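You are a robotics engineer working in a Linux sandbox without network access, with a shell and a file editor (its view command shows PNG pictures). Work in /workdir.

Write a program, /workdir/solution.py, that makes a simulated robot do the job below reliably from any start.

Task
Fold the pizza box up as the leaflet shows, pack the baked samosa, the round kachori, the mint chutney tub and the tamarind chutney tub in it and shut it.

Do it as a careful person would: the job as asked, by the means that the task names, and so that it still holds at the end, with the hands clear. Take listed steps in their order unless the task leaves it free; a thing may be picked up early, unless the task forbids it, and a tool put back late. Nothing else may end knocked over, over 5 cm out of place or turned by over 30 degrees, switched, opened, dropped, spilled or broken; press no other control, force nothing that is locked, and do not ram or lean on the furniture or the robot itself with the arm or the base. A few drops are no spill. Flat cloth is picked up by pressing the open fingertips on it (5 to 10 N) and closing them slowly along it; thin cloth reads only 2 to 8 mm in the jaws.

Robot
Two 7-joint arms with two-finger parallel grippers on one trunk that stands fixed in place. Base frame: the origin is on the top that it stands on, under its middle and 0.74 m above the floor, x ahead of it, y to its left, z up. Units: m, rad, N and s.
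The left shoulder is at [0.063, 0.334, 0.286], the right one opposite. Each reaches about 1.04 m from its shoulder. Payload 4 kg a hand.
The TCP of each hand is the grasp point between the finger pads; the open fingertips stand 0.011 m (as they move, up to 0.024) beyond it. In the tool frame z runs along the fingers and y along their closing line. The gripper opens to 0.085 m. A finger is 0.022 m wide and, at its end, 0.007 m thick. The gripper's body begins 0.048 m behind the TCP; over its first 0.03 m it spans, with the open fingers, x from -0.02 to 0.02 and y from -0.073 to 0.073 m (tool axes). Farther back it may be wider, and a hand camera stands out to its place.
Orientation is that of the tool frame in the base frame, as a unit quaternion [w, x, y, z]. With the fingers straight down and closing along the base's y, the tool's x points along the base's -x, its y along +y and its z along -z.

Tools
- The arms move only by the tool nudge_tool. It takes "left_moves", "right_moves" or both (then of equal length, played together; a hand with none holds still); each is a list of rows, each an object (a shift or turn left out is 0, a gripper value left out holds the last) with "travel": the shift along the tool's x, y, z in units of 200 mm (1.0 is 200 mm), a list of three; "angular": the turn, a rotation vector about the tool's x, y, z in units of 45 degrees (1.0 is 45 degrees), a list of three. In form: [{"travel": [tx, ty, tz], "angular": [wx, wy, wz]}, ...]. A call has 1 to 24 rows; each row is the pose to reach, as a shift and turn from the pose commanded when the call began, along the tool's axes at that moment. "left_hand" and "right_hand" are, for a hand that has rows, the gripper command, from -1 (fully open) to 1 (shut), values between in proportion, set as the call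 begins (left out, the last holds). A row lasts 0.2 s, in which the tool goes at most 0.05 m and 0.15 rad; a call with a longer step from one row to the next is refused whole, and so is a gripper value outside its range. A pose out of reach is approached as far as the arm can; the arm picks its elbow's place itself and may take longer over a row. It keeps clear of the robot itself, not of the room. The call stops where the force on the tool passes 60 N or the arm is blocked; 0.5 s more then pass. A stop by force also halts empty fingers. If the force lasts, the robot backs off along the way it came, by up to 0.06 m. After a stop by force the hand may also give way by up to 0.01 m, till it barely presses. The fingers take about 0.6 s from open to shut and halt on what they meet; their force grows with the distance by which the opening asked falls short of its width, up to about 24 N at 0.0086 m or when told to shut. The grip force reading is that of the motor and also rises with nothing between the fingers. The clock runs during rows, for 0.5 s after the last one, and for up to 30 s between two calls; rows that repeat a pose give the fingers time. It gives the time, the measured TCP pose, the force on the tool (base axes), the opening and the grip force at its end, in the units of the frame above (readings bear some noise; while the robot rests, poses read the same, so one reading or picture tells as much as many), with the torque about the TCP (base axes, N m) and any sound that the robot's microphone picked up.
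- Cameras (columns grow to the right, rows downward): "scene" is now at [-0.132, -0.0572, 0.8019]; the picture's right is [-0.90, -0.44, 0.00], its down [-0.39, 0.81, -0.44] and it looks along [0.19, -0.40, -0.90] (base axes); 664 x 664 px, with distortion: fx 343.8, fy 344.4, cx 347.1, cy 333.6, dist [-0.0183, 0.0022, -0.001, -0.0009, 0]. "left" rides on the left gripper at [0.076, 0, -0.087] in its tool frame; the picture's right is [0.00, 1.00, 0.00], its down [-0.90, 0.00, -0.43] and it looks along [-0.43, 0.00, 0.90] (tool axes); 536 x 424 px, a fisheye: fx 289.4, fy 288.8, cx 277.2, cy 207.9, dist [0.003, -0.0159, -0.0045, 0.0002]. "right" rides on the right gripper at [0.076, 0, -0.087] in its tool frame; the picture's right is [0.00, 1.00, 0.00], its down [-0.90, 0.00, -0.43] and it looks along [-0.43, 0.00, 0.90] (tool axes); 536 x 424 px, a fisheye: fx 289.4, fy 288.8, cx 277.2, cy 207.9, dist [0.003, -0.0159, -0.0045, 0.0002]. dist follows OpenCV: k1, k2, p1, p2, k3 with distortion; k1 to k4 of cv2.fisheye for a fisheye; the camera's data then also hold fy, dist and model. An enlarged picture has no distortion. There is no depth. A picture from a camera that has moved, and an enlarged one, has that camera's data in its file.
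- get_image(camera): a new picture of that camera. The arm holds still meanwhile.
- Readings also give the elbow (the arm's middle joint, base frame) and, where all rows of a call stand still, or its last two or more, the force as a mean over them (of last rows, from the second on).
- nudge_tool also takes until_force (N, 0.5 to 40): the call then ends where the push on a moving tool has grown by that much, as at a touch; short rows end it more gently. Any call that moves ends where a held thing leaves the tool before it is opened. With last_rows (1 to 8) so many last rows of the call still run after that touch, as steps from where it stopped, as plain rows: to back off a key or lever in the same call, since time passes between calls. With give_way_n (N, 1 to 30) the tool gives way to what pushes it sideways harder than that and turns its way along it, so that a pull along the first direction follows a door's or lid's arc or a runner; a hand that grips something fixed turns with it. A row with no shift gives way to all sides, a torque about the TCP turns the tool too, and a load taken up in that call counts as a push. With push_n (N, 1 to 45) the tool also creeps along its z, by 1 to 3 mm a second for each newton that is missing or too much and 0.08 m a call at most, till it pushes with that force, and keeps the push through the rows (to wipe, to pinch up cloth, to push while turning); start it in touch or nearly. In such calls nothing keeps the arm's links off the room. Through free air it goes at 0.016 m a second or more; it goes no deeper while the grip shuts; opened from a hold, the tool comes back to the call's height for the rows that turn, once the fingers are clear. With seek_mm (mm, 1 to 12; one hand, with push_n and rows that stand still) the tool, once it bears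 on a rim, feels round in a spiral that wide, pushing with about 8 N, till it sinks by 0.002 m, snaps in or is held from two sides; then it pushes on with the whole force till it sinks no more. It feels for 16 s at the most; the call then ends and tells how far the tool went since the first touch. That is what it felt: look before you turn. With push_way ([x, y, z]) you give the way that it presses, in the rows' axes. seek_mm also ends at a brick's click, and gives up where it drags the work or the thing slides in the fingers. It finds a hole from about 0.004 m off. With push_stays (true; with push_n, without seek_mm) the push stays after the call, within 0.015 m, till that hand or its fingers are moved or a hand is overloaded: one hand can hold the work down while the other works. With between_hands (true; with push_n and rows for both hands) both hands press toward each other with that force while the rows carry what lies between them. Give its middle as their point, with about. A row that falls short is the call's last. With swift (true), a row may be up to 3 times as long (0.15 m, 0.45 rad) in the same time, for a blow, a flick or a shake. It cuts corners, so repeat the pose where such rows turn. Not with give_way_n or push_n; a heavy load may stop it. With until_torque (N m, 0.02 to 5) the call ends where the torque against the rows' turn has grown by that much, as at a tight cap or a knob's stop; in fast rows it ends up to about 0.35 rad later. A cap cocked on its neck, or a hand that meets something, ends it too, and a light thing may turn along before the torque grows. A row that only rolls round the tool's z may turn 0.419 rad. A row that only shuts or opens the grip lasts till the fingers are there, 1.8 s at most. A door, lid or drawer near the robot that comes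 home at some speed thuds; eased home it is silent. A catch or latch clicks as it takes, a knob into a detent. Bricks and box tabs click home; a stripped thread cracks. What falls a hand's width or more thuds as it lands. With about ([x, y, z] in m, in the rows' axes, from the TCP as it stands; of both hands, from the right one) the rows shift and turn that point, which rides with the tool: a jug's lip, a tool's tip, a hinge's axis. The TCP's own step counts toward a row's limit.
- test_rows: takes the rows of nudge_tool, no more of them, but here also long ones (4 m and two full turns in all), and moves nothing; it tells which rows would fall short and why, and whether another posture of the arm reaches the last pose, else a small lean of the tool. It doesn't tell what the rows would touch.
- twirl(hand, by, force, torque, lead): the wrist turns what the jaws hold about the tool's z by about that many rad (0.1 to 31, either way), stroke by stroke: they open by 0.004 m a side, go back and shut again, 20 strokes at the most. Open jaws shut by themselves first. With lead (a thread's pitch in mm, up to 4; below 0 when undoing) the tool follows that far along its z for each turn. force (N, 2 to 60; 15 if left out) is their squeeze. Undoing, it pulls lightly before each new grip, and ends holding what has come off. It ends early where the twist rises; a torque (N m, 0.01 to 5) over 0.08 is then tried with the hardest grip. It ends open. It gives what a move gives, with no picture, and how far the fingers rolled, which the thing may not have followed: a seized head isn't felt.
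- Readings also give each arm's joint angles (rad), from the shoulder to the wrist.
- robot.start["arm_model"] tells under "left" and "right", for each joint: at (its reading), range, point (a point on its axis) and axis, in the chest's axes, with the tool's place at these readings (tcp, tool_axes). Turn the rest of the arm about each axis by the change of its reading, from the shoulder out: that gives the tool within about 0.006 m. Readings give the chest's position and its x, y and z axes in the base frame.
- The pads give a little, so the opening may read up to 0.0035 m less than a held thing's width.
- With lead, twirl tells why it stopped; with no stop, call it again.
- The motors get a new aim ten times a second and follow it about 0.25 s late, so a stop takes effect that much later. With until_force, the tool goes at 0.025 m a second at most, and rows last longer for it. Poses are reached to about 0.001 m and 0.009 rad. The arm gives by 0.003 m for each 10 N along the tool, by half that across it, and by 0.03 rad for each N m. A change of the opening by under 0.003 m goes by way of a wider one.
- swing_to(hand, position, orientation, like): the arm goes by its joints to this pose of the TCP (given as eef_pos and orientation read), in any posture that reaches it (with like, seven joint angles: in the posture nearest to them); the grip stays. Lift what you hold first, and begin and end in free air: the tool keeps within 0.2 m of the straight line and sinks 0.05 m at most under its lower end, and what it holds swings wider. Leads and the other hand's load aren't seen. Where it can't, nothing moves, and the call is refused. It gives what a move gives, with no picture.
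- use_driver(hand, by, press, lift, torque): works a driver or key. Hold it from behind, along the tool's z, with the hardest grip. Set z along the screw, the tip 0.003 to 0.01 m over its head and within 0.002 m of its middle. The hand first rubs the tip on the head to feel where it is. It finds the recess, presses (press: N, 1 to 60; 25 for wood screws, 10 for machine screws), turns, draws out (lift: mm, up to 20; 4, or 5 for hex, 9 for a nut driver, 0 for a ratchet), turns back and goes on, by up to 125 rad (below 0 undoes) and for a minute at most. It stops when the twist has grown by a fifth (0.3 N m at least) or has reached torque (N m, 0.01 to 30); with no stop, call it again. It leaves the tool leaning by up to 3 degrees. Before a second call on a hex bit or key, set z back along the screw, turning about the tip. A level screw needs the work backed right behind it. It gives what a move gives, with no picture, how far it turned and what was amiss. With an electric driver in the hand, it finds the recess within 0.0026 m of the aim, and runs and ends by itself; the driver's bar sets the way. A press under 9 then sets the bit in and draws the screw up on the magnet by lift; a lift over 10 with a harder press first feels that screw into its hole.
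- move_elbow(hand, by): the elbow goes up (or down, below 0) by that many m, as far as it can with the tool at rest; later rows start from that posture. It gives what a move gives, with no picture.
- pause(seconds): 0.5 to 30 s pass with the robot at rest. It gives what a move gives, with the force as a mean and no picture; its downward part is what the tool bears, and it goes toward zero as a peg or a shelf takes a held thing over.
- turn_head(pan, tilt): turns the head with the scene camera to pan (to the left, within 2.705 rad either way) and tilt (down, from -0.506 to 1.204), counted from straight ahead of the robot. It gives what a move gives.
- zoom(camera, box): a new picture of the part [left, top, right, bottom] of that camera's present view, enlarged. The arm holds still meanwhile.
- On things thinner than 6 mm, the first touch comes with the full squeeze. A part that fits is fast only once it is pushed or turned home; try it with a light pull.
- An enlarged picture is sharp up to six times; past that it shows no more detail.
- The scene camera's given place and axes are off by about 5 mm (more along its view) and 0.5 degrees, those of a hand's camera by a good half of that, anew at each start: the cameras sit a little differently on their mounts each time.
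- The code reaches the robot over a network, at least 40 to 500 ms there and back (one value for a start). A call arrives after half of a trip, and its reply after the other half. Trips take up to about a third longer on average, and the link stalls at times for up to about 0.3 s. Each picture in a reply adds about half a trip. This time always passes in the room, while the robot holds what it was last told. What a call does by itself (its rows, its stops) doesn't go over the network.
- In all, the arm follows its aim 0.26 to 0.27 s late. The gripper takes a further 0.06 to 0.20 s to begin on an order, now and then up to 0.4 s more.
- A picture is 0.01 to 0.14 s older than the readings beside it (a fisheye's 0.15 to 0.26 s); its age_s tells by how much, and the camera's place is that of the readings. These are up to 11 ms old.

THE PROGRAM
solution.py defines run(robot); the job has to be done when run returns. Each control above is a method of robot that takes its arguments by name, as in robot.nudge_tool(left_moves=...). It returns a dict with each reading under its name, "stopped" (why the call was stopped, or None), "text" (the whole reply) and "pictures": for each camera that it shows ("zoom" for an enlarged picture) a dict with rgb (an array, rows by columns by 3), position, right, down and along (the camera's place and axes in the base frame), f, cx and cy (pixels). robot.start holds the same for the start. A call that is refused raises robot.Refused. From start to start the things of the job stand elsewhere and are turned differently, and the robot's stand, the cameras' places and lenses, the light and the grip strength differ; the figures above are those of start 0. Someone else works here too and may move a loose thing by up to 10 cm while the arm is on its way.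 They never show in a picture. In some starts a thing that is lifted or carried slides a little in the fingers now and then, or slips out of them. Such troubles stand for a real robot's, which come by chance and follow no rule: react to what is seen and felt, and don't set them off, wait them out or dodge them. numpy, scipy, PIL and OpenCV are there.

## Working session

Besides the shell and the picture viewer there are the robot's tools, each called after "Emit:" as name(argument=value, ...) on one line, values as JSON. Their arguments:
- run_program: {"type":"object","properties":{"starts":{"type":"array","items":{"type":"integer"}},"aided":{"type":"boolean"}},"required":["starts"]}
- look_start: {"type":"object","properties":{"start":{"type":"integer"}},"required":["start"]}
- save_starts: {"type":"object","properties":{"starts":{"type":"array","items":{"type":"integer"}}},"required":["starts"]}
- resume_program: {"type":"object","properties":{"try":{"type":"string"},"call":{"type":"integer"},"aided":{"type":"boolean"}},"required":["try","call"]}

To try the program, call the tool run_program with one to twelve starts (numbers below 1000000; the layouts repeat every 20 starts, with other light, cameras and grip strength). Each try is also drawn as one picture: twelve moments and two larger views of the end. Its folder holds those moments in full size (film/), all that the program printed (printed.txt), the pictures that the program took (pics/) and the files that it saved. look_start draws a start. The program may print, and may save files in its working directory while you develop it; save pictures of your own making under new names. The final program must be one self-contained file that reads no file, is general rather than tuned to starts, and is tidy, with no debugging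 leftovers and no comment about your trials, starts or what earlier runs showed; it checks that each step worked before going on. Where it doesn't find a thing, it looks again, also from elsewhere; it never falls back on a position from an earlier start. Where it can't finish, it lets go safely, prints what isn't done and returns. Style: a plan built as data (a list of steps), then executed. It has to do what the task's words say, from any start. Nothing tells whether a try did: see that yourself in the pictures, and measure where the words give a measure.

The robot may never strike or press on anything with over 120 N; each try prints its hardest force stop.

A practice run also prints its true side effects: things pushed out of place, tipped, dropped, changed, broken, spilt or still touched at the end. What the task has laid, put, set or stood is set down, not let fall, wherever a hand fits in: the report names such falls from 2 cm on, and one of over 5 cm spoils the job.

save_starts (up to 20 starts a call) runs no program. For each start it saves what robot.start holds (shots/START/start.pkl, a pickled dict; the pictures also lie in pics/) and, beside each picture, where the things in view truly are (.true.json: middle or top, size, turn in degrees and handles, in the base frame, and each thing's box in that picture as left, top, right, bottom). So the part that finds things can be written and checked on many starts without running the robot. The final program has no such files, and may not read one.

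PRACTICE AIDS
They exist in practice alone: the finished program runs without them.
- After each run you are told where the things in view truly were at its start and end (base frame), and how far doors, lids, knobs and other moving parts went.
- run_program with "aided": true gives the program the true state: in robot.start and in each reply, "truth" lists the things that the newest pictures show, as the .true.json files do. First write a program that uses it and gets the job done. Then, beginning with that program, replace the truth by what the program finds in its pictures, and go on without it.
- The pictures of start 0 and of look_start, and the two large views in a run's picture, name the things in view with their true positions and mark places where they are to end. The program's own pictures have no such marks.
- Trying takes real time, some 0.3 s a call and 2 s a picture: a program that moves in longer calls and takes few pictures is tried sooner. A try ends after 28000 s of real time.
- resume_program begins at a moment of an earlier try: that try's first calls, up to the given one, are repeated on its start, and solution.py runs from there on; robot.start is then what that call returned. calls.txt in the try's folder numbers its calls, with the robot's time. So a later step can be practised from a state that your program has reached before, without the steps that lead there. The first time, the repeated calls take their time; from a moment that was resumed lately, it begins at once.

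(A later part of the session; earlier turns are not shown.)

```bash
cd /workdir; cat dev/src/50_plan.py dev/src/60_job.py
```

```text
# ---------------------------------------------------------------- choosing hands and routes

Way = namedtuple("Way", "cost style poses")          # one way for a hand to do its part of a step
Choice = namedtuple("Choice", "score hand way balls")
Stance = namedtuple("Stance", "pose joints balls")
ROOMY = 0.03                                         # a gap beyond which more room is of no use


def ways(path, styles):
    """The ways along path(*style) for all combinations of styles, each a dict of value: cost."""
    return [Way(sum(options[value] for options, value in zip(styles, style)), style, np.array(path(*style)))
            for style in itertools.product(*styles)]


class Planner:
    """Finds which hand does what, and collision-free routes there."""

    def __init__(self, rig, scene):
        self.rig, self.scene = rig, scene

    def room(self, hand, balls, skip=(), box=None):
        """Least gap of each posture (..., b, 4) from all but the other arm; pads may touch the work."""
        centres, radii = balls[..., :3], balls[..., 3]
        gap = self.scene.distance(centres, skip) - radii
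        work = np.minimum((box or self.scene.box).distance(centres, skip), centres[..., 2]) - radii
        gap[..., 4:] = np.minimum(gap, work + 0.012)[..., 4:]
        fixed = np.r_[TRUNK, self.rig.arms[OTHER[hand]].stub]
        own = self.rig.arms[hand].stub
        gap[..., :-2] = np.minimum(gap[..., :-2], gaps(balls[..., :-2, :].reshape(-1, 1, 4), fixed[None])
                                   .reshape(gap[..., :-2].shape))
        gap[..., :-10] = np.minimum(gap[..., :-10], gaps(balls[..., :-10, :].reshape(-1, 1, 4), own[None])
                                    .reshape(gap[..., :-10].shape))
        return gap.min(-1)

    def rank(self, hand, options, width, skip=(), box=None, keep=40):
        """The best of the ways that this hand can reach with room to spare."""
        arm, poses = self.rig.arms[hand], np.array([way.poses for way in options])
        elbows, spare = arm.elbow_up(poses)
        reached = np.flatnonzero(spare.min(1) > 0.005)
        if not len(reached):
            return []
        balls = arm.balls(poses[reached], elbows[reached], width)
        room = self.room(hand, balls, skip, box).min(1)
        choices = [Choice(min(gap, ROOMY) + min(spare[i].min(), ROOMY) / 2 - options[i].cost, hand, options[i], body)
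                   for i, gap, body in zip(reached, room, balls) if gap > 0.006]
        return sorted(choices, key=lambda choice: -choice.score)[:keep]

    def pairs(self, work, width, holds, skip=(), box=None):
        """(score, worker's choice, holder's choice) for all that go together, the best first."""
        found = []
        for hand in HANDS:
            workers = self.rank(hand, work, width, skip, box, keep=24)
            holders = workers and self.rank(OTHER[hand], holds, 0.0, box=box, keep=300)
            if holders:
                bodies = np.array([choice.balls[-1] for choice in holders])
                for worker in workers:
                    apart = gaps(worker.balls, bodies).min(0)
                    scores = np.minimum(apart, ROOMY) + [choice.score for choice in holders]
                    found += [(worker.score + scores[i], worker, holders[i])
                              for i in np.argsort(-np.where(apart > 0.012, scores, -1))[:2] if apart[i] > 0.012]
        return sorted(found, key=lambda pair: -pair[0])

    def stance(self, hand):
        return Stance(self.rig.aim[hand], self.rig.joints(hand), self.rig.balls(hand))

    def route(self, hand, stance, poses, width, other, load=0.0):
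        """Rows from a stance to poses[0] after which the other poses can follow, and the last stance.

        load is how far something held hangs below the TCP. Without such rows the result is None.
        """
        arm, start, goal = self.rig.arms[hand], stance.pose, poses[0]
        tail, routes = through(goal, poses[1:], 0.1), []
        for height, bow in ((0, 0), (0.16, 0), (0.16, 0.12), (0.30, 0), (0.30, 0.12), (0.40, 0)):
            top = [raised(pose, max(0, height - pose[2, 3])) for pose in (start, goal)]
            for turns in (0, -np.sign(wrap(lean_and_yaw(goal)[1] - lean_and_yaw(start)[1]))):
                across = line(*top, 0.036 if bow else 0.046, turns)
                arch = bow * np.sin(np.linspace(0, np.pi, len(across) + 1))[1:]
                routes.append((line(start, top[0]) if top[0][2, 3] > start[2, 3] else [])
                              + [shift(out) @ pose for out, pose in zip(arch, across)]
                              + (line(top[1], goal) if top[1][2, 3] > goal[2, 3] else []))
        longest = max(map(len, routes))
        paths = np.array([rows + [goal] * (longest - len(rows)) + tail for rows in routes])
        joints, elbows, misses = arm.follow(stance.joints, paths)
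        balls = arm.balls(paths, elbows, width)
        moving = balls[:, :longest]
        pads = moving[:, :, :4, :3] - (0, 0, load)
        near = np.minimum(self.scene.box.distance(pads), self.scene.distance(pads)) - (0.03 if load else 0.012)
        gap = np.minimum(self.room(hand, moving), near.min(-1) + 0.01)
        apart = gaps(balls.reshape(-1, *balls.shape[2:]), other[None]).reshape(len(routes), -1)
        gap = np.minimum(gap - np.minimum(gap[:, :1] - 0.012, 0), apart[:, :longest]).min(1)
        slack = (arm.limits[:, 1] - np.abs(joints))[..., [0, 2, 4, 6]].min(2)
        good = ((misses.max(1) < 0.004) & (gap > 0.008) & (apart.min(1) > 0.004)
                & (slack[:, longest - 1:].min(1) > 0.15) & (np.abs(np.diff(joints, axis=1)).max((1, 2)) < 0.5))
        if not good.any():
            return None
        merit = np.minimum(gap, ROOMY) + 0.02 * np.minimum(slack.min(1), 0.5) - [0.0004 * len(rows) for rows in routes]
        best = np.argmax(np.where(good, merit, -np.inf))
        return routes[best], Stance(poses[-1], joints[best, -1], balls[best, -1])

    def parkings(self, hand, stance, other):
        """Routes to places high up on the hand's own side."""
        side = 1 if hand == "left" else -1
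        for x, y in ((0.42, 0.30), (0.38, 0.55), (0.25, 0.72), (0.50, 0.12)):
            for yaw in (0, 90 * side, -90 * side):
                pose = shift(x, side * y, 0.32) @ rz(yaw) @ DOWN
                found = self.route(hand, stance, [pose], self.rig.width[hand], other)
                if found:
                    yield found
                    break

    def approach(self, hand, poses, width, load=0.0):
        """Moves (hand, rows) that bring a hand to poses[0], with the other making way if it has to."""
        own, other = self.stance(hand), self.stance(OTHER[hand])
        for rows, aside in itertools.chain([(None, other)], self.parkings(OTHER[hand], other, own.balls)):
            found = self.route(hand, own, poses, width, aside.balls, load)
            if found:
                yield [(OTHER[hand], rows)] * bool(rows) + [(hand, found[0])], found[1], aside


# ---------------------------------------------------------------- the hands at work

HOLD_FORCE = 44.0                # with which the holding hand presses the box on the counter


def back_face(crease, u, z, width, lean, stoop, flip):
    """The tool with the back of one finger facing a crease, its lowest corner u out and z up from it."""
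    return (crease @ shift(u, 0, z) @ rx(lean) @ ry(-stoop)
            @ shift(width / 2 + PAD_THICK, PAD_HALF * np.sign(lean), tip_length(width)) @ rz(90 * flip) @ DOWN)


def poker(spot, lean, stoop, flip):
    """The shut tool with its narrow side facing along -x of the spot and its lowest corner on the spot."""
    return (spot @ rx(lean) @ ry(-stoop) @ shift(PAD_HALF, PAD_THICK * np.sign(lean), tip_length(0))
            @ rz(90 + 90 * flip) @ DOWN)


def hold_ways(box, spots):
    """Ways to press shut fingers on these spots (x, y): cost of the box's floor."""
    def path(spot, azimuth, tilt):
        pose = (box.pose @ shift(*spot, CARD) @ rz(azimuth) @ ry(tilt) @ DOWN
                @ shift(PAD_HALF, 0, -tip_length(0)))
        return [raised(pose, 0.075), raised(pose, 0.012), pose]
    return ways(path, [spots, dict.fromkeys(range(0, 360, 30), 0), {15: 0, 27: 0.001, 37: 0.003, 46: 0.005, 55: 0.009}])


LEANS = {0: 0, 12: 0.004, -12: 0.004, 24: 0.012, -24: 0.012}
STOOPS = {0: 0, 9: 0.007, 18: 0.022}
FRONT_STRIP = ("front wall", "wall top", "inner wall")
BEHIND_FRONT = {(x, y): 0.04 * abs(x) for x in (-0.04, 0, 0.04) for y in (0, 0.025, 0.05)}
FLIPS = {1: 0, -1: 0}


class Job:
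    """The steps of the job. Each one checks its own result and raises Failed if it went wrong."""

    def __init__(self, robot):
        self.rig = Rig(robot)
        self.scene = Scene(self.rig)
        self.planner = Planner(self.rig, self.scene)
        self.holder, self.way_off = None, []

    @property
    def box(self):
        return self.scene.box

    def travel(self, moves, widths):
        for hand, rows in moves:
            self.rig.go(hand, rows, widths.get(hand), stride=0.05)
            if norm((self.rig.pose(hand) - rows[-1])[:3, 3]) > 0.005:
                print("resync", hand, (self.rig.pose(hand) - rows[-1])[:3, 3])
                self.rig.aim[hand] = self.rig.pose(hand)
                self.rig.go(hand, rows[-1:])

    def lift_elbow(self, hand):
        best = self.rig.arms[hand].elbow_up(self.rig.pose(hand))[0]
        if best[2] - self.rig.reading[hand + "_elbow"][2] > 0.02:
            self.rig.call("move_elbow", hand=hand, by=float(best[2] - self.rig.reading[hand + "_elbow"][2]))

    def let_go(self):
        if self.holder:
            hand, self.holder = self.holder, None
            self.rig.go(hand, self.way_off, stride=0.04)
            self.lift_elbow(hand)

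    def press(self, hand, poses):
        """Land the holding hand on the box by way of these poses, and press straight down."""
        rig = self.rig
        rig.go(hand, list(poses[1:]) + [raised(poses[-1], -0.012)], stride=0.025)
        self.holder, self.way_off = hand, list(poses[::-1])
        if rig.force(hand)[2] < 3:
            raise Failed("the box was not felt under the holding hand")
        for _ in range(4):
            force = rig.force(hand)
            if force[2] > 0.9 * HOLD_FORCE:
                break
            self.way_off.insert(0, rig.aim[hand])
            give = (rig.pose(hand)[2, 3] - rig.aim[hand][2, 3]) / force[2]
            more = np.r_[force[:2] * HOLD_FORCE / max(force[2], 10) / STIFFNESS, (force[2] - HOLD_FORCE) * give]
            rig.go(hand, [shift(*np.clip(more, -0.015, 0.015)) @ rig.aim[hand]], stride=0.008)

    def team_up(self, path, styles, width, spots, skip=(), holds=None, box=None):
        """One hand holds the box down and the other goes to the start of a path. Returns it and its style."""
        planner, work = self.planner, ways(path, styles)
        if self.holder:
            hand, other = OTHER[self.holder], planner.stance(self.holder)
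            tip = place(inv(self.box.pose) @ other.pose, (0, 0, tip_length(0)))[:2]
            if min(norm(tip - spot) + 5 * cost for spot, cost in spots.items()) < 0.03:
                for choice in planner.rank(hand, work, width, skip, keep=8):
                    if choice.score > 0.03 and gaps(choice.balls, other.balls[None]).min() > 0.015:
                        found = planner.route(hand, planner.stance(hand), choice.way.poses, width, other.balls)
                        if found:
                            self.travel([(hand, found[0])], {hand: width})
                            return hand, choice.way.style
        self.let_go()
        for _, worker, holder in planner.pairs(work, width, holds or hold_ways(self.box, spots), skip, box)[:16]:
            for moves, holding, aside in itertools.islice(planner.approach(holder.hand, holder.way.poses, 0.0), 2):
                found = planner.route(worker.hand, aside, worker.way.poses, width, holding.balls)
                if found:
                    self.travel(moves, {holder.hand: 0.0})
                    self.press(holder.hand, holder.way.poses)
                    self.scene.box = box or self.box
                    self.travel([(worker.hand, found[0])], {worker.hand: width})
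                    return worker.hand, worker.way.style
        raise Failed("the hands have no room for this")

    def catch_edge(self, hand, finger, reach, push):
        """Slide a fingertip along the counter till it pushes on a panel's edge with about this force.

        Returns the edge's place, how far the aim lies beyond it, and the counter's height.
        """
        rig, down, lean = self.rig, -0.003, (push - 3) / STIFFNESS + 0.003
        outward = unit(finger(1, 0)[:3, 3] - finger(0, 0)[:3, 3])
        rig.go(hand, [finger(reach + 0.009, 0.004)] + [finger(reach + 0.009, down)] * 2, stride=0.03)
        down += np.clip((rig.force(hand)[2] - 4) / STIFFNESS, -0.0015, 0.001)
        for _ in range(4):
            rig.go(hand, [finger(reach - lean, down)], stride=0.006)
            force = rig.force(hand) @ outward
            if force > 0.9 * push:
                break
            lean += min((1.1 * push - force) / STIFFNESS * 1.4, 0.006)
        else:
            raise Failed("the panel's edge was not felt")
        edge = reach + (rig.pose(hand) - finger(reach, 0))[:3, 3] @ outward
        self.note("caught", hand, edge, edge - reach + lean, down)
        return edge, edge - reach + lean, down

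    def lift_edge(self, hand, finger, reach, push, scrub):
        """Lift a panel that lies flat to 65 degrees. finger(u, z) is the tool u out and z up from its crease.

        Friction on the edge lifts it at first, by the angle scrub. The panel then springs back to a
        little above the counter, and the fingertip takes it again, now from below its edge.
        """
        rig = self.rig
        outward = unit(finger(1, 0)[:3, 3] - finger(0, 0)[:3, 3])
        edge, lean, down = self.catch_edge(hand, finger, reach, push)

        def arc(inward, sink, angles):
            return [finger((edge - inward) * cos(a), max((edge - inward) * sin(a) - sink, down)) for a in angles]

        rig.go(hand, arc(lean, 0.002, scrub * np.array([0, 0.2, 0.45, 0.7, 1, 1, 0.65]))
               + [finger(edge + 0.004, 0.3 * reach * sin(scrub)), finger(edge + 0.005, down)])
        self.note("scrubbed", hand)
        rig.go(hand, [finger(edge, down)] + arc(0.8 * lean, 0.0045, (0, 8, 14, 21)) + arc(0.5 * lean, 0.0045, (30, 41, 53, 65)))
        self.note("lifted", hand)
        if rig.force(hand) @ outward < 0.08 / reach:
            rig.go(hand, [raised(rig.aim[hand], 0.05)])
            raise Failed("its edge slipped off the finger")

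    def fold_side(self, name):
        """Raise a side wall and press it right over, so that it springs back to about upright."""
        rig, reach = self.rig, length_of(name)

        def finger(style, u, z):
            return poker(self.box.crease(name) @ shift(u, style[0], z), *style[1:])

        def on_arc(style, angle, radius=0.041):
            return finger(style, radius * cos(angle) + 0.0015 * sin(angle), radius * sin(angle) - 0.0015 * cos(angle))

        def path(*style):
            return [finger(style, reach + 0.01, 0.08), finger(style, reach + 0.01, 0), on_arc(style, 90),
                    on_arc(style, 175), raised(on_arc(style, 90), 0.05)]

        along = {0: 0, 0.03: 0.006, -0.03: 0.006, 0.06: 0.015, -0.06: 0.015}
        away = -np.sign(PANELS[name].crease[0, 3])
        spots = {(away * x, y): 0.3 * abs(y) for x in (0.01, 0.04) for y in (-0.06, -0.03, 0, 0.03, 0.06)}
        ears = [name.replace("side", end + " ear") for end in ("front", "back")]
        hand, style = self.team_up(path, [along, LEANS, STOOPS, FLIPS], 0.0, spots, [name] + ears)
        self.lift_edge(hand, lambda u, z: finger(style, u, z), reach, 15, 32)
        rig.go(hand, [on_arc(style, a) for a in (78, 92, 106, 120, 134)]
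               + [finger(style, -0.042, 0.022), finger(style, -0.049, 0.010), finger(style, -0.049, -0.004)])
        rig.call("pause", seconds=6.5)
        self.note("pressed", hand)
        rig.go(hand, [finger(style, -0.046, 0.006), finger(style, -0.044, 0.018)], stride=0.015)
        rig.go(hand, [on_arc(style, a) for a in range(145, 60, -13)] + [finger(style, 0.03, 0.1)])
        self.box.angles.update({name: 82.0, ears[0]: -35.0, ears[1]: -35.0})
        self.note("released", hand)

    def fold_ear(self, name):
        """Sweep an ear round and pinch it to its side wall, so that it springs back to about square."""
        rig, width = self.rig, 0.044
        side, end = (1 if "right" in name else -1), (-1 if "front" in name else 1)

        def jaws(style, out, past, z=0.022):
            """The fingertips' middle, out from the side wall and past its end."""
            return (self.box.pose @ shift(side * (0.0915 + out), end * (0.0935 + past), z) @ rx(style[0])
                    @ shift(z=tip_length(width)) @ rz(90 * style[1]) @ DOWN)

        def path(*style):
            return [jaws(style, 0.06, 0.034, 0.08), jaws(style, 0.06, 0.034), jaws(style, -0.008, 0.034),
                    jaws(style, -0.008, -0.03), jaws(style, -0.008, 0.02, 0.08)]

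        spots = {(x, -end * y): 0 for x in (-0.04, 0, 0.04) for y in (0, 0.03, 0.06)}
        hand, style = self.team_up(path, [{**LEANS, 34: 0.02, -34: 0.02}, FLIPS], 0.01, spots, [name, PANELS[name].parent])
        rig.go(hand, [jaws(style, 0.06, 0.034), jaws(style, 0.06, 0.034), jaws(style, 0.01, 0.034)], width=0.0, stride=0.025)
        rig.go(hand, [jaws(style, 0.0, 0.034), jaws(style, -0.008, 0.026), jaws(style, -0.008, -0.028)], width=width, stride=0.011)
        rig.go(hand, [jaws(style, -0.007, -0.028)] * 2, width=0.018)
        self.note("swept", hand)
        rig.go(hand, [jaws(style, -0.008, -0.028)] * 2 + [jaws(style, -0.008, 0.024), jaws(style, -0.008, 0.024, 0.08)], width=width, stride=0.02)
        self.box.angles[name] = 84.0
        self.note("released", hand)

    def drag(self, goal, spot=(0, 0)):
        """Slide the box to another place with shut fingers pressed on its floor."""
        rig, start = self.rig, self.box.pose

        def tips(pose, style, z):
            return (pose @ shift(*spot, CARD + z) @ rz(style[0]) @ ry(style[1]) @ DOWN
                    @ shift(PAD_HALF * np.sign(style[1]), 0, -tip_length(0)))

        def path(*style):
            return [tips(start, style, 0.08), tips(start, style, 0), tips(goal, style, 0), tips(goal, style, 0.08)]

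        self.let_go()
        options = ways(path, [dict.fromkeys(range(0, 360, 30), 0), {0: 0, 15: 0.002, -15: 0.002, 30: 0.006, -30: 0.006}])
        hand, style = self.reach_for(options, 0.0, list(PANELS))
        rig.go(hand, [tips(start, style, 0.01), tips(start, style, -0.005), tips(start, style, -0.005)], stride=0.025)
        self.note("pressed", hand)
        rig.go(hand, line(tips(start, style, -0.005), tips(goal, style, -0.005), 0.012), stride=0.02)
        self.note("dragged", hand)
        rig.go(hand, [tips(goal, style, 0.004), tips(goal, style, 0.08)])
        self.box.pose = goal
        self.note("off", hand)

    def reach_for(self, options, width, skip=(), load=0.0):
        """Bring the better hand to the start of one of these ways. Returns the hand and the way's style."""
        choices = [choice for hand in HANDS for choice in self.planner.rank(hand, options, width, skip, keep=8)]
        for choice in sorted(choices, key=lambda choice: -choice.score):
            for moves, _, _ in self.planner.approach(choice.hand, choice.way.poses, width, load):
                self.travel(moves, {choice.hand: width})
                return choice.hand, choice.way.style
        raise Failed("no hand can get there")

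    def on_inner_wall(self, angles, along):
        """The point (out, up) from the front crease that lies so far along the inner wall's outer face."""
        box = self.box.folded(dict(zip(FRONT_STRIP, angles)))
        return place(inv(box.crease("front wall")) @ box.panels()["inner wall"], (along, 0, -CARD / 2))[::2]

    def roll_front(self):
        """Stand the front wall up and roll the inner wall down over the ears."""
        rig, reach = self.rig, 0.1067

        def finger(style, u, z):
            return poker(self.box.crease("front wall") @ shift(u, style[0], z), *style[1:])

        def path(*style):
            return [finger(style, *p) for p in ((reach + 0.01, 0.08), (reach + 0.01, 0), (0.06, 0.07), (-0.021, 0.09), (-0.059, 0.032), (-0.028, 0.014), (-0.04, 0.1))]

        spots = {(x, y): 0.04 * abs(x) for x in (-0.04, 0, 0.04) for y in (0.025, 0.05)}
        hand, style = self.team_up(path, [{0: 0}, LEANS, {0: 0}, FLIPS], 0.0, spots, FRONT_STRIP)
        self.lift_edge(hand, lambda u, z: finger(style, u, z), reach, 12, 24)
        for leg in ([(12, 90), (-20, 92)], [(-38, 82)], [(-44, 64)], [(-50, 46)], [(-68, 36)], [(-55, 20)], [(-39, 10)], [(-30, 10)], [(-26, 10)], [(-22, 10)]):
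            rig.go(hand, [finger(style, u / 1000, z / 1000) for u, z in leg], stride=0.012)
            self.note(str(leg[-1]), hand)
        rig.go(hand, [finger(style, -0.04, 0.015), finger(style, -0.05, 0.03)], stride=0.012)
        self.note("back", hand)
        rig.go(hand, [finger(style, -0.06, 0.07), finger(style, -0.04, 0.12)])
        self.box.angles.update(dict.fromkeys(FRONT_STRIP, 90.0))
        self.note("released", hand)

    def carry_box(self, goal):
        """Slide the box to another place by one of its side walls."""
        rig, start, width = self.rig, self.box.pose, 0.04

        def jaws(pose, style, z=0.022):
            return (pose @ shift(style[0] * 0.095, 0, z) @ rx(style[1]) @ shift(z=tip_length(0)) @ rz(90 * style[2]) @ DOWN)

        def path(*style):
            return [jaws(start, style, 0.08), jaws(start, style), jaws(goal, style), jaws(goal, style, 0.08)]

        self.let_go()
        hand, style = self.reach_for(ways(path, [{s: 0 for s, n in ((1, 'right side'), (-1, 'left side')) if self.box.angles[n] > 60}, LEANS, FLIPS]), width, list(PANELS))
        rig.go(hand, [jaws(start, style)], stride=0.03)
        rig.go(hand, [jaws(start, style)], width=0.0)
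        rig.go(hand, [jaws(goal, style)], stride=0.02)
        rig.go(hand, [jaws(goal, style)], width=width)
        rig.go(hand, [jaws(goal, style, 0.08)])
        self.box.pose = goal
        self.note("carried", hand)

    def raise_lid(self):
        """Stand the back wall and the lid up; they spring back about half way."""
        rig, reach = self.rig, 0.2768

        def finger(style, u, z):
            return poker(self.box.crease("back wall") @ shift(u, style[0], z), *style[1:])

        def on_arc(style, angle, inward):
            return finger(style, (reach - inward) * cos(angle), (reach - inward) * sin(angle) - 0.004)

        def path(*style):
            return [finger(style, reach + 0.01, 0.08), finger(style, reach + 0.01, 0), on_arc(style, 45, 0),
                    on_arc(style, 103, 0.02), finger(style, 0.22, 0.26)]

        spots = {(x, y): 0.04 * abs(x) for x in (-0.04, 0, 0.04) for y in (-0.04, -0.01)}
        hand, style = self.team_up(path, [{0: 0, 0.04: 0.004, -0.04: 0.004}, LEANS, STOOPS, FLIPS], 0.0, spots, ["flap", "lid"])
        edge, _, down = self.catch_edge(hand, lambda u, z: finger(style, u, z), reach, 8)
        rig.go(hand, [finger(style, edge - 0.005, down)] + [on_arc(style, a, reach - edge + 0.005 + 0.00017 * a) for a in (2, 5, 10, 17, 25, 33, 42)])
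        self.note("lifting", hand)
        rig.go(hand, [on_arc(style, a, 0.02) for a in (52, 62, 72, 82, 92, 99, 104)])
        self.note("up", hand)
        rig.go(hand, [on_arc(style, a, 0.02) for a in (96, 86, 76, 66, 56, 48, 42)] + [finger(style, 0.23, 0.19), finger(style, 0.23, 0.26)])
        self.box.angles["back wall"] = 45.0
        self.note("released", hand)

    def rocked(self):
        """The box as it stands when its lid is pressed flat on the counter."""
        hinge = self.box.crease("back wall")
        return Box(hinge @ ry(self.box.angles["back wall"] + self.box.angles["lid"]) @ inv(hinge) @ self.box.pose, self.box.angles)

    def fold_on_lid(self, name, most):
        """Press the lid flat and fold a wing or the flap over to the angle most."""
        rig, reach = self.rig, length_of(name)
        flat = self.box if self.holder and self.box.pose[2, 2] < 0.99 else self.rocked()
        hinge, slope = self.box.crease("back wall"), self.box.angles["back wall"] + self.box.angles["lid"]

        def finger(style, u, z):
            crease = flat.crease(name)
            return poker(shift(*crease[:2, 3], CARD / 2) @ rz(heading(crease)) @ shift(u, style[0], z), *style[1:])

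        def on_arc(style, angle, radius=reach - 0.008):
            return finger(style, radius * cos(angle) + 0.0015 * sin(angle), radius * sin(angle) - 0.0015 * cos(angle))

        def path(*style):
            return [finger(style, reach + 0.01, 0.08), finger(style, reach + 0.01, 0), on_arc(style, 90),
                    on_arc(style, most), raised(on_arc(style, 90), 0.05)]

        def hold(spot, azimuth, tilt):
            turn = rz(azimuth) @ ry(tilt) @ DOWN @ shift(PAD_HALF, 0, -tip_length(0))
            return [shift(*place(hinge @ ry(-a), (spot[1], spot[0], CARD / 2))) @ turn
                    for a in np.linspace(slope + 25, 0, 8)]

        spots = {(0, 0.135): 0, (0.015, 0.135): 0.001, (-0.015, 0.135): 0.001}
        holds = ways(hold, [spots, dict.fromkeys(range(0, 360, 30), 0), {15: 0, 27: 0.001, 37: 0.003, 46: 0.005}])
        side = {"left wing": -1, "right wing": 1, "flap": 0}[name]
        along = {side * y: abs(y + 0.01) * 0.2 for y in (0.01, -0.01, -0.035)}
        keep = {tuple(place(inv(self.box.pose) @ self.rig.pose(self.holder), (0, 0, tip_length(0)))[:2]): 0} if flat is self.box else {(9, 9): 0}
        hand, style = self.team_up(path, [along, LEANS, STOOPS, FLIPS], 0.0, keep, [name, "lid"], holds, flat)
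        self.note("rocked", hand)
        self.lift_edge(hand, lambda u, z: finger(style, u, z), reach, 15, 32)
        rig.go(hand, [on_arc(style, a) for a in list(np.arange(78, most, 14)) + [most, most]])
        self.note("crushed", hand)
        rig.go(hand, [on_arc(style, a) for a in np.arange(most - 14, 0.36 * most, -13)] + [finger(style, 0.045, 0.05), finger(style, 0.045, 0.1)])
        self.box.angles[name] = 0.52 * min(most, 172)
        self.note("released", hand)

    def move_item(self, name, spot):
        """Experiment: pick a snack up and set it down on a spot (a pose)."""
        rig, item = self.rig, TRUTH[name]
        start = shift(*item["centre"][:2]) @ rz(item["yaw"])
        yaws = {90: 0, 270: 0} if "samosa" in name else dict.fromkeys(range(0, 360, 30), 0)

        def jaws(pose, yaw, tilt, z=0.0):
            return pose @ shift(z=0.027 + z) @ rz(yaw) @ ry(tilt) @ DOWN

        def path(yaw, tilt):
            return [jaws(start, yaw, tilt, 0.09), jaws(start, yaw, tilt), jaws(start, yaw, tilt, 0.12)]

        self.let_go()
        self.scene.pts = np.array([p for p in self.scene.pts if norm(p - item["centre"]) > 0.01])
        hand, (yaw, tilt) = self.reach_for(ways(path, [yaws, {0: 0, 15: 0.01, -15: 0.01}]), OPEN)
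        rig.go(hand, [jaws(start, yaw, tilt)], stride=0.03)
        rig.go(hand, [jaws(start, yaw, tilt)], width=0.0)
        held = rig.opening(hand)
        rig.go(hand, [jaws(start, yaw, tilt, 0.12)], stride=0.03)
        self.note("lifted", hand, held)
        options = ways(lambda flip: [jaws(spot, flip, tilt, 0.1), jaws(spot, flip, tilt), jaws(spot, flip, tilt, 0.09)], [{0: 0, 180: 0}])
        for choice in self.planner.rank(hand, options, held, list(PANELS)):
            for moves, _, _ in self.planner.approach(hand, choice.way.poses, held, 0.03):
                self.travel(moves, {})
                rig.go(hand, [choice.way.poses[1]], stride=0.025)
                self.note("down", hand)
                rig.go(hand, [choice.way.poses[1]], width=held + 0.014)
                rig.go(hand, [choice.way.poses[2]], stride=0.03)
                self.note("placed", hand, place(inv(self.box.pose), TRUTH[name]["centre"]))
                return
        raise Failed("no way to the box")
```

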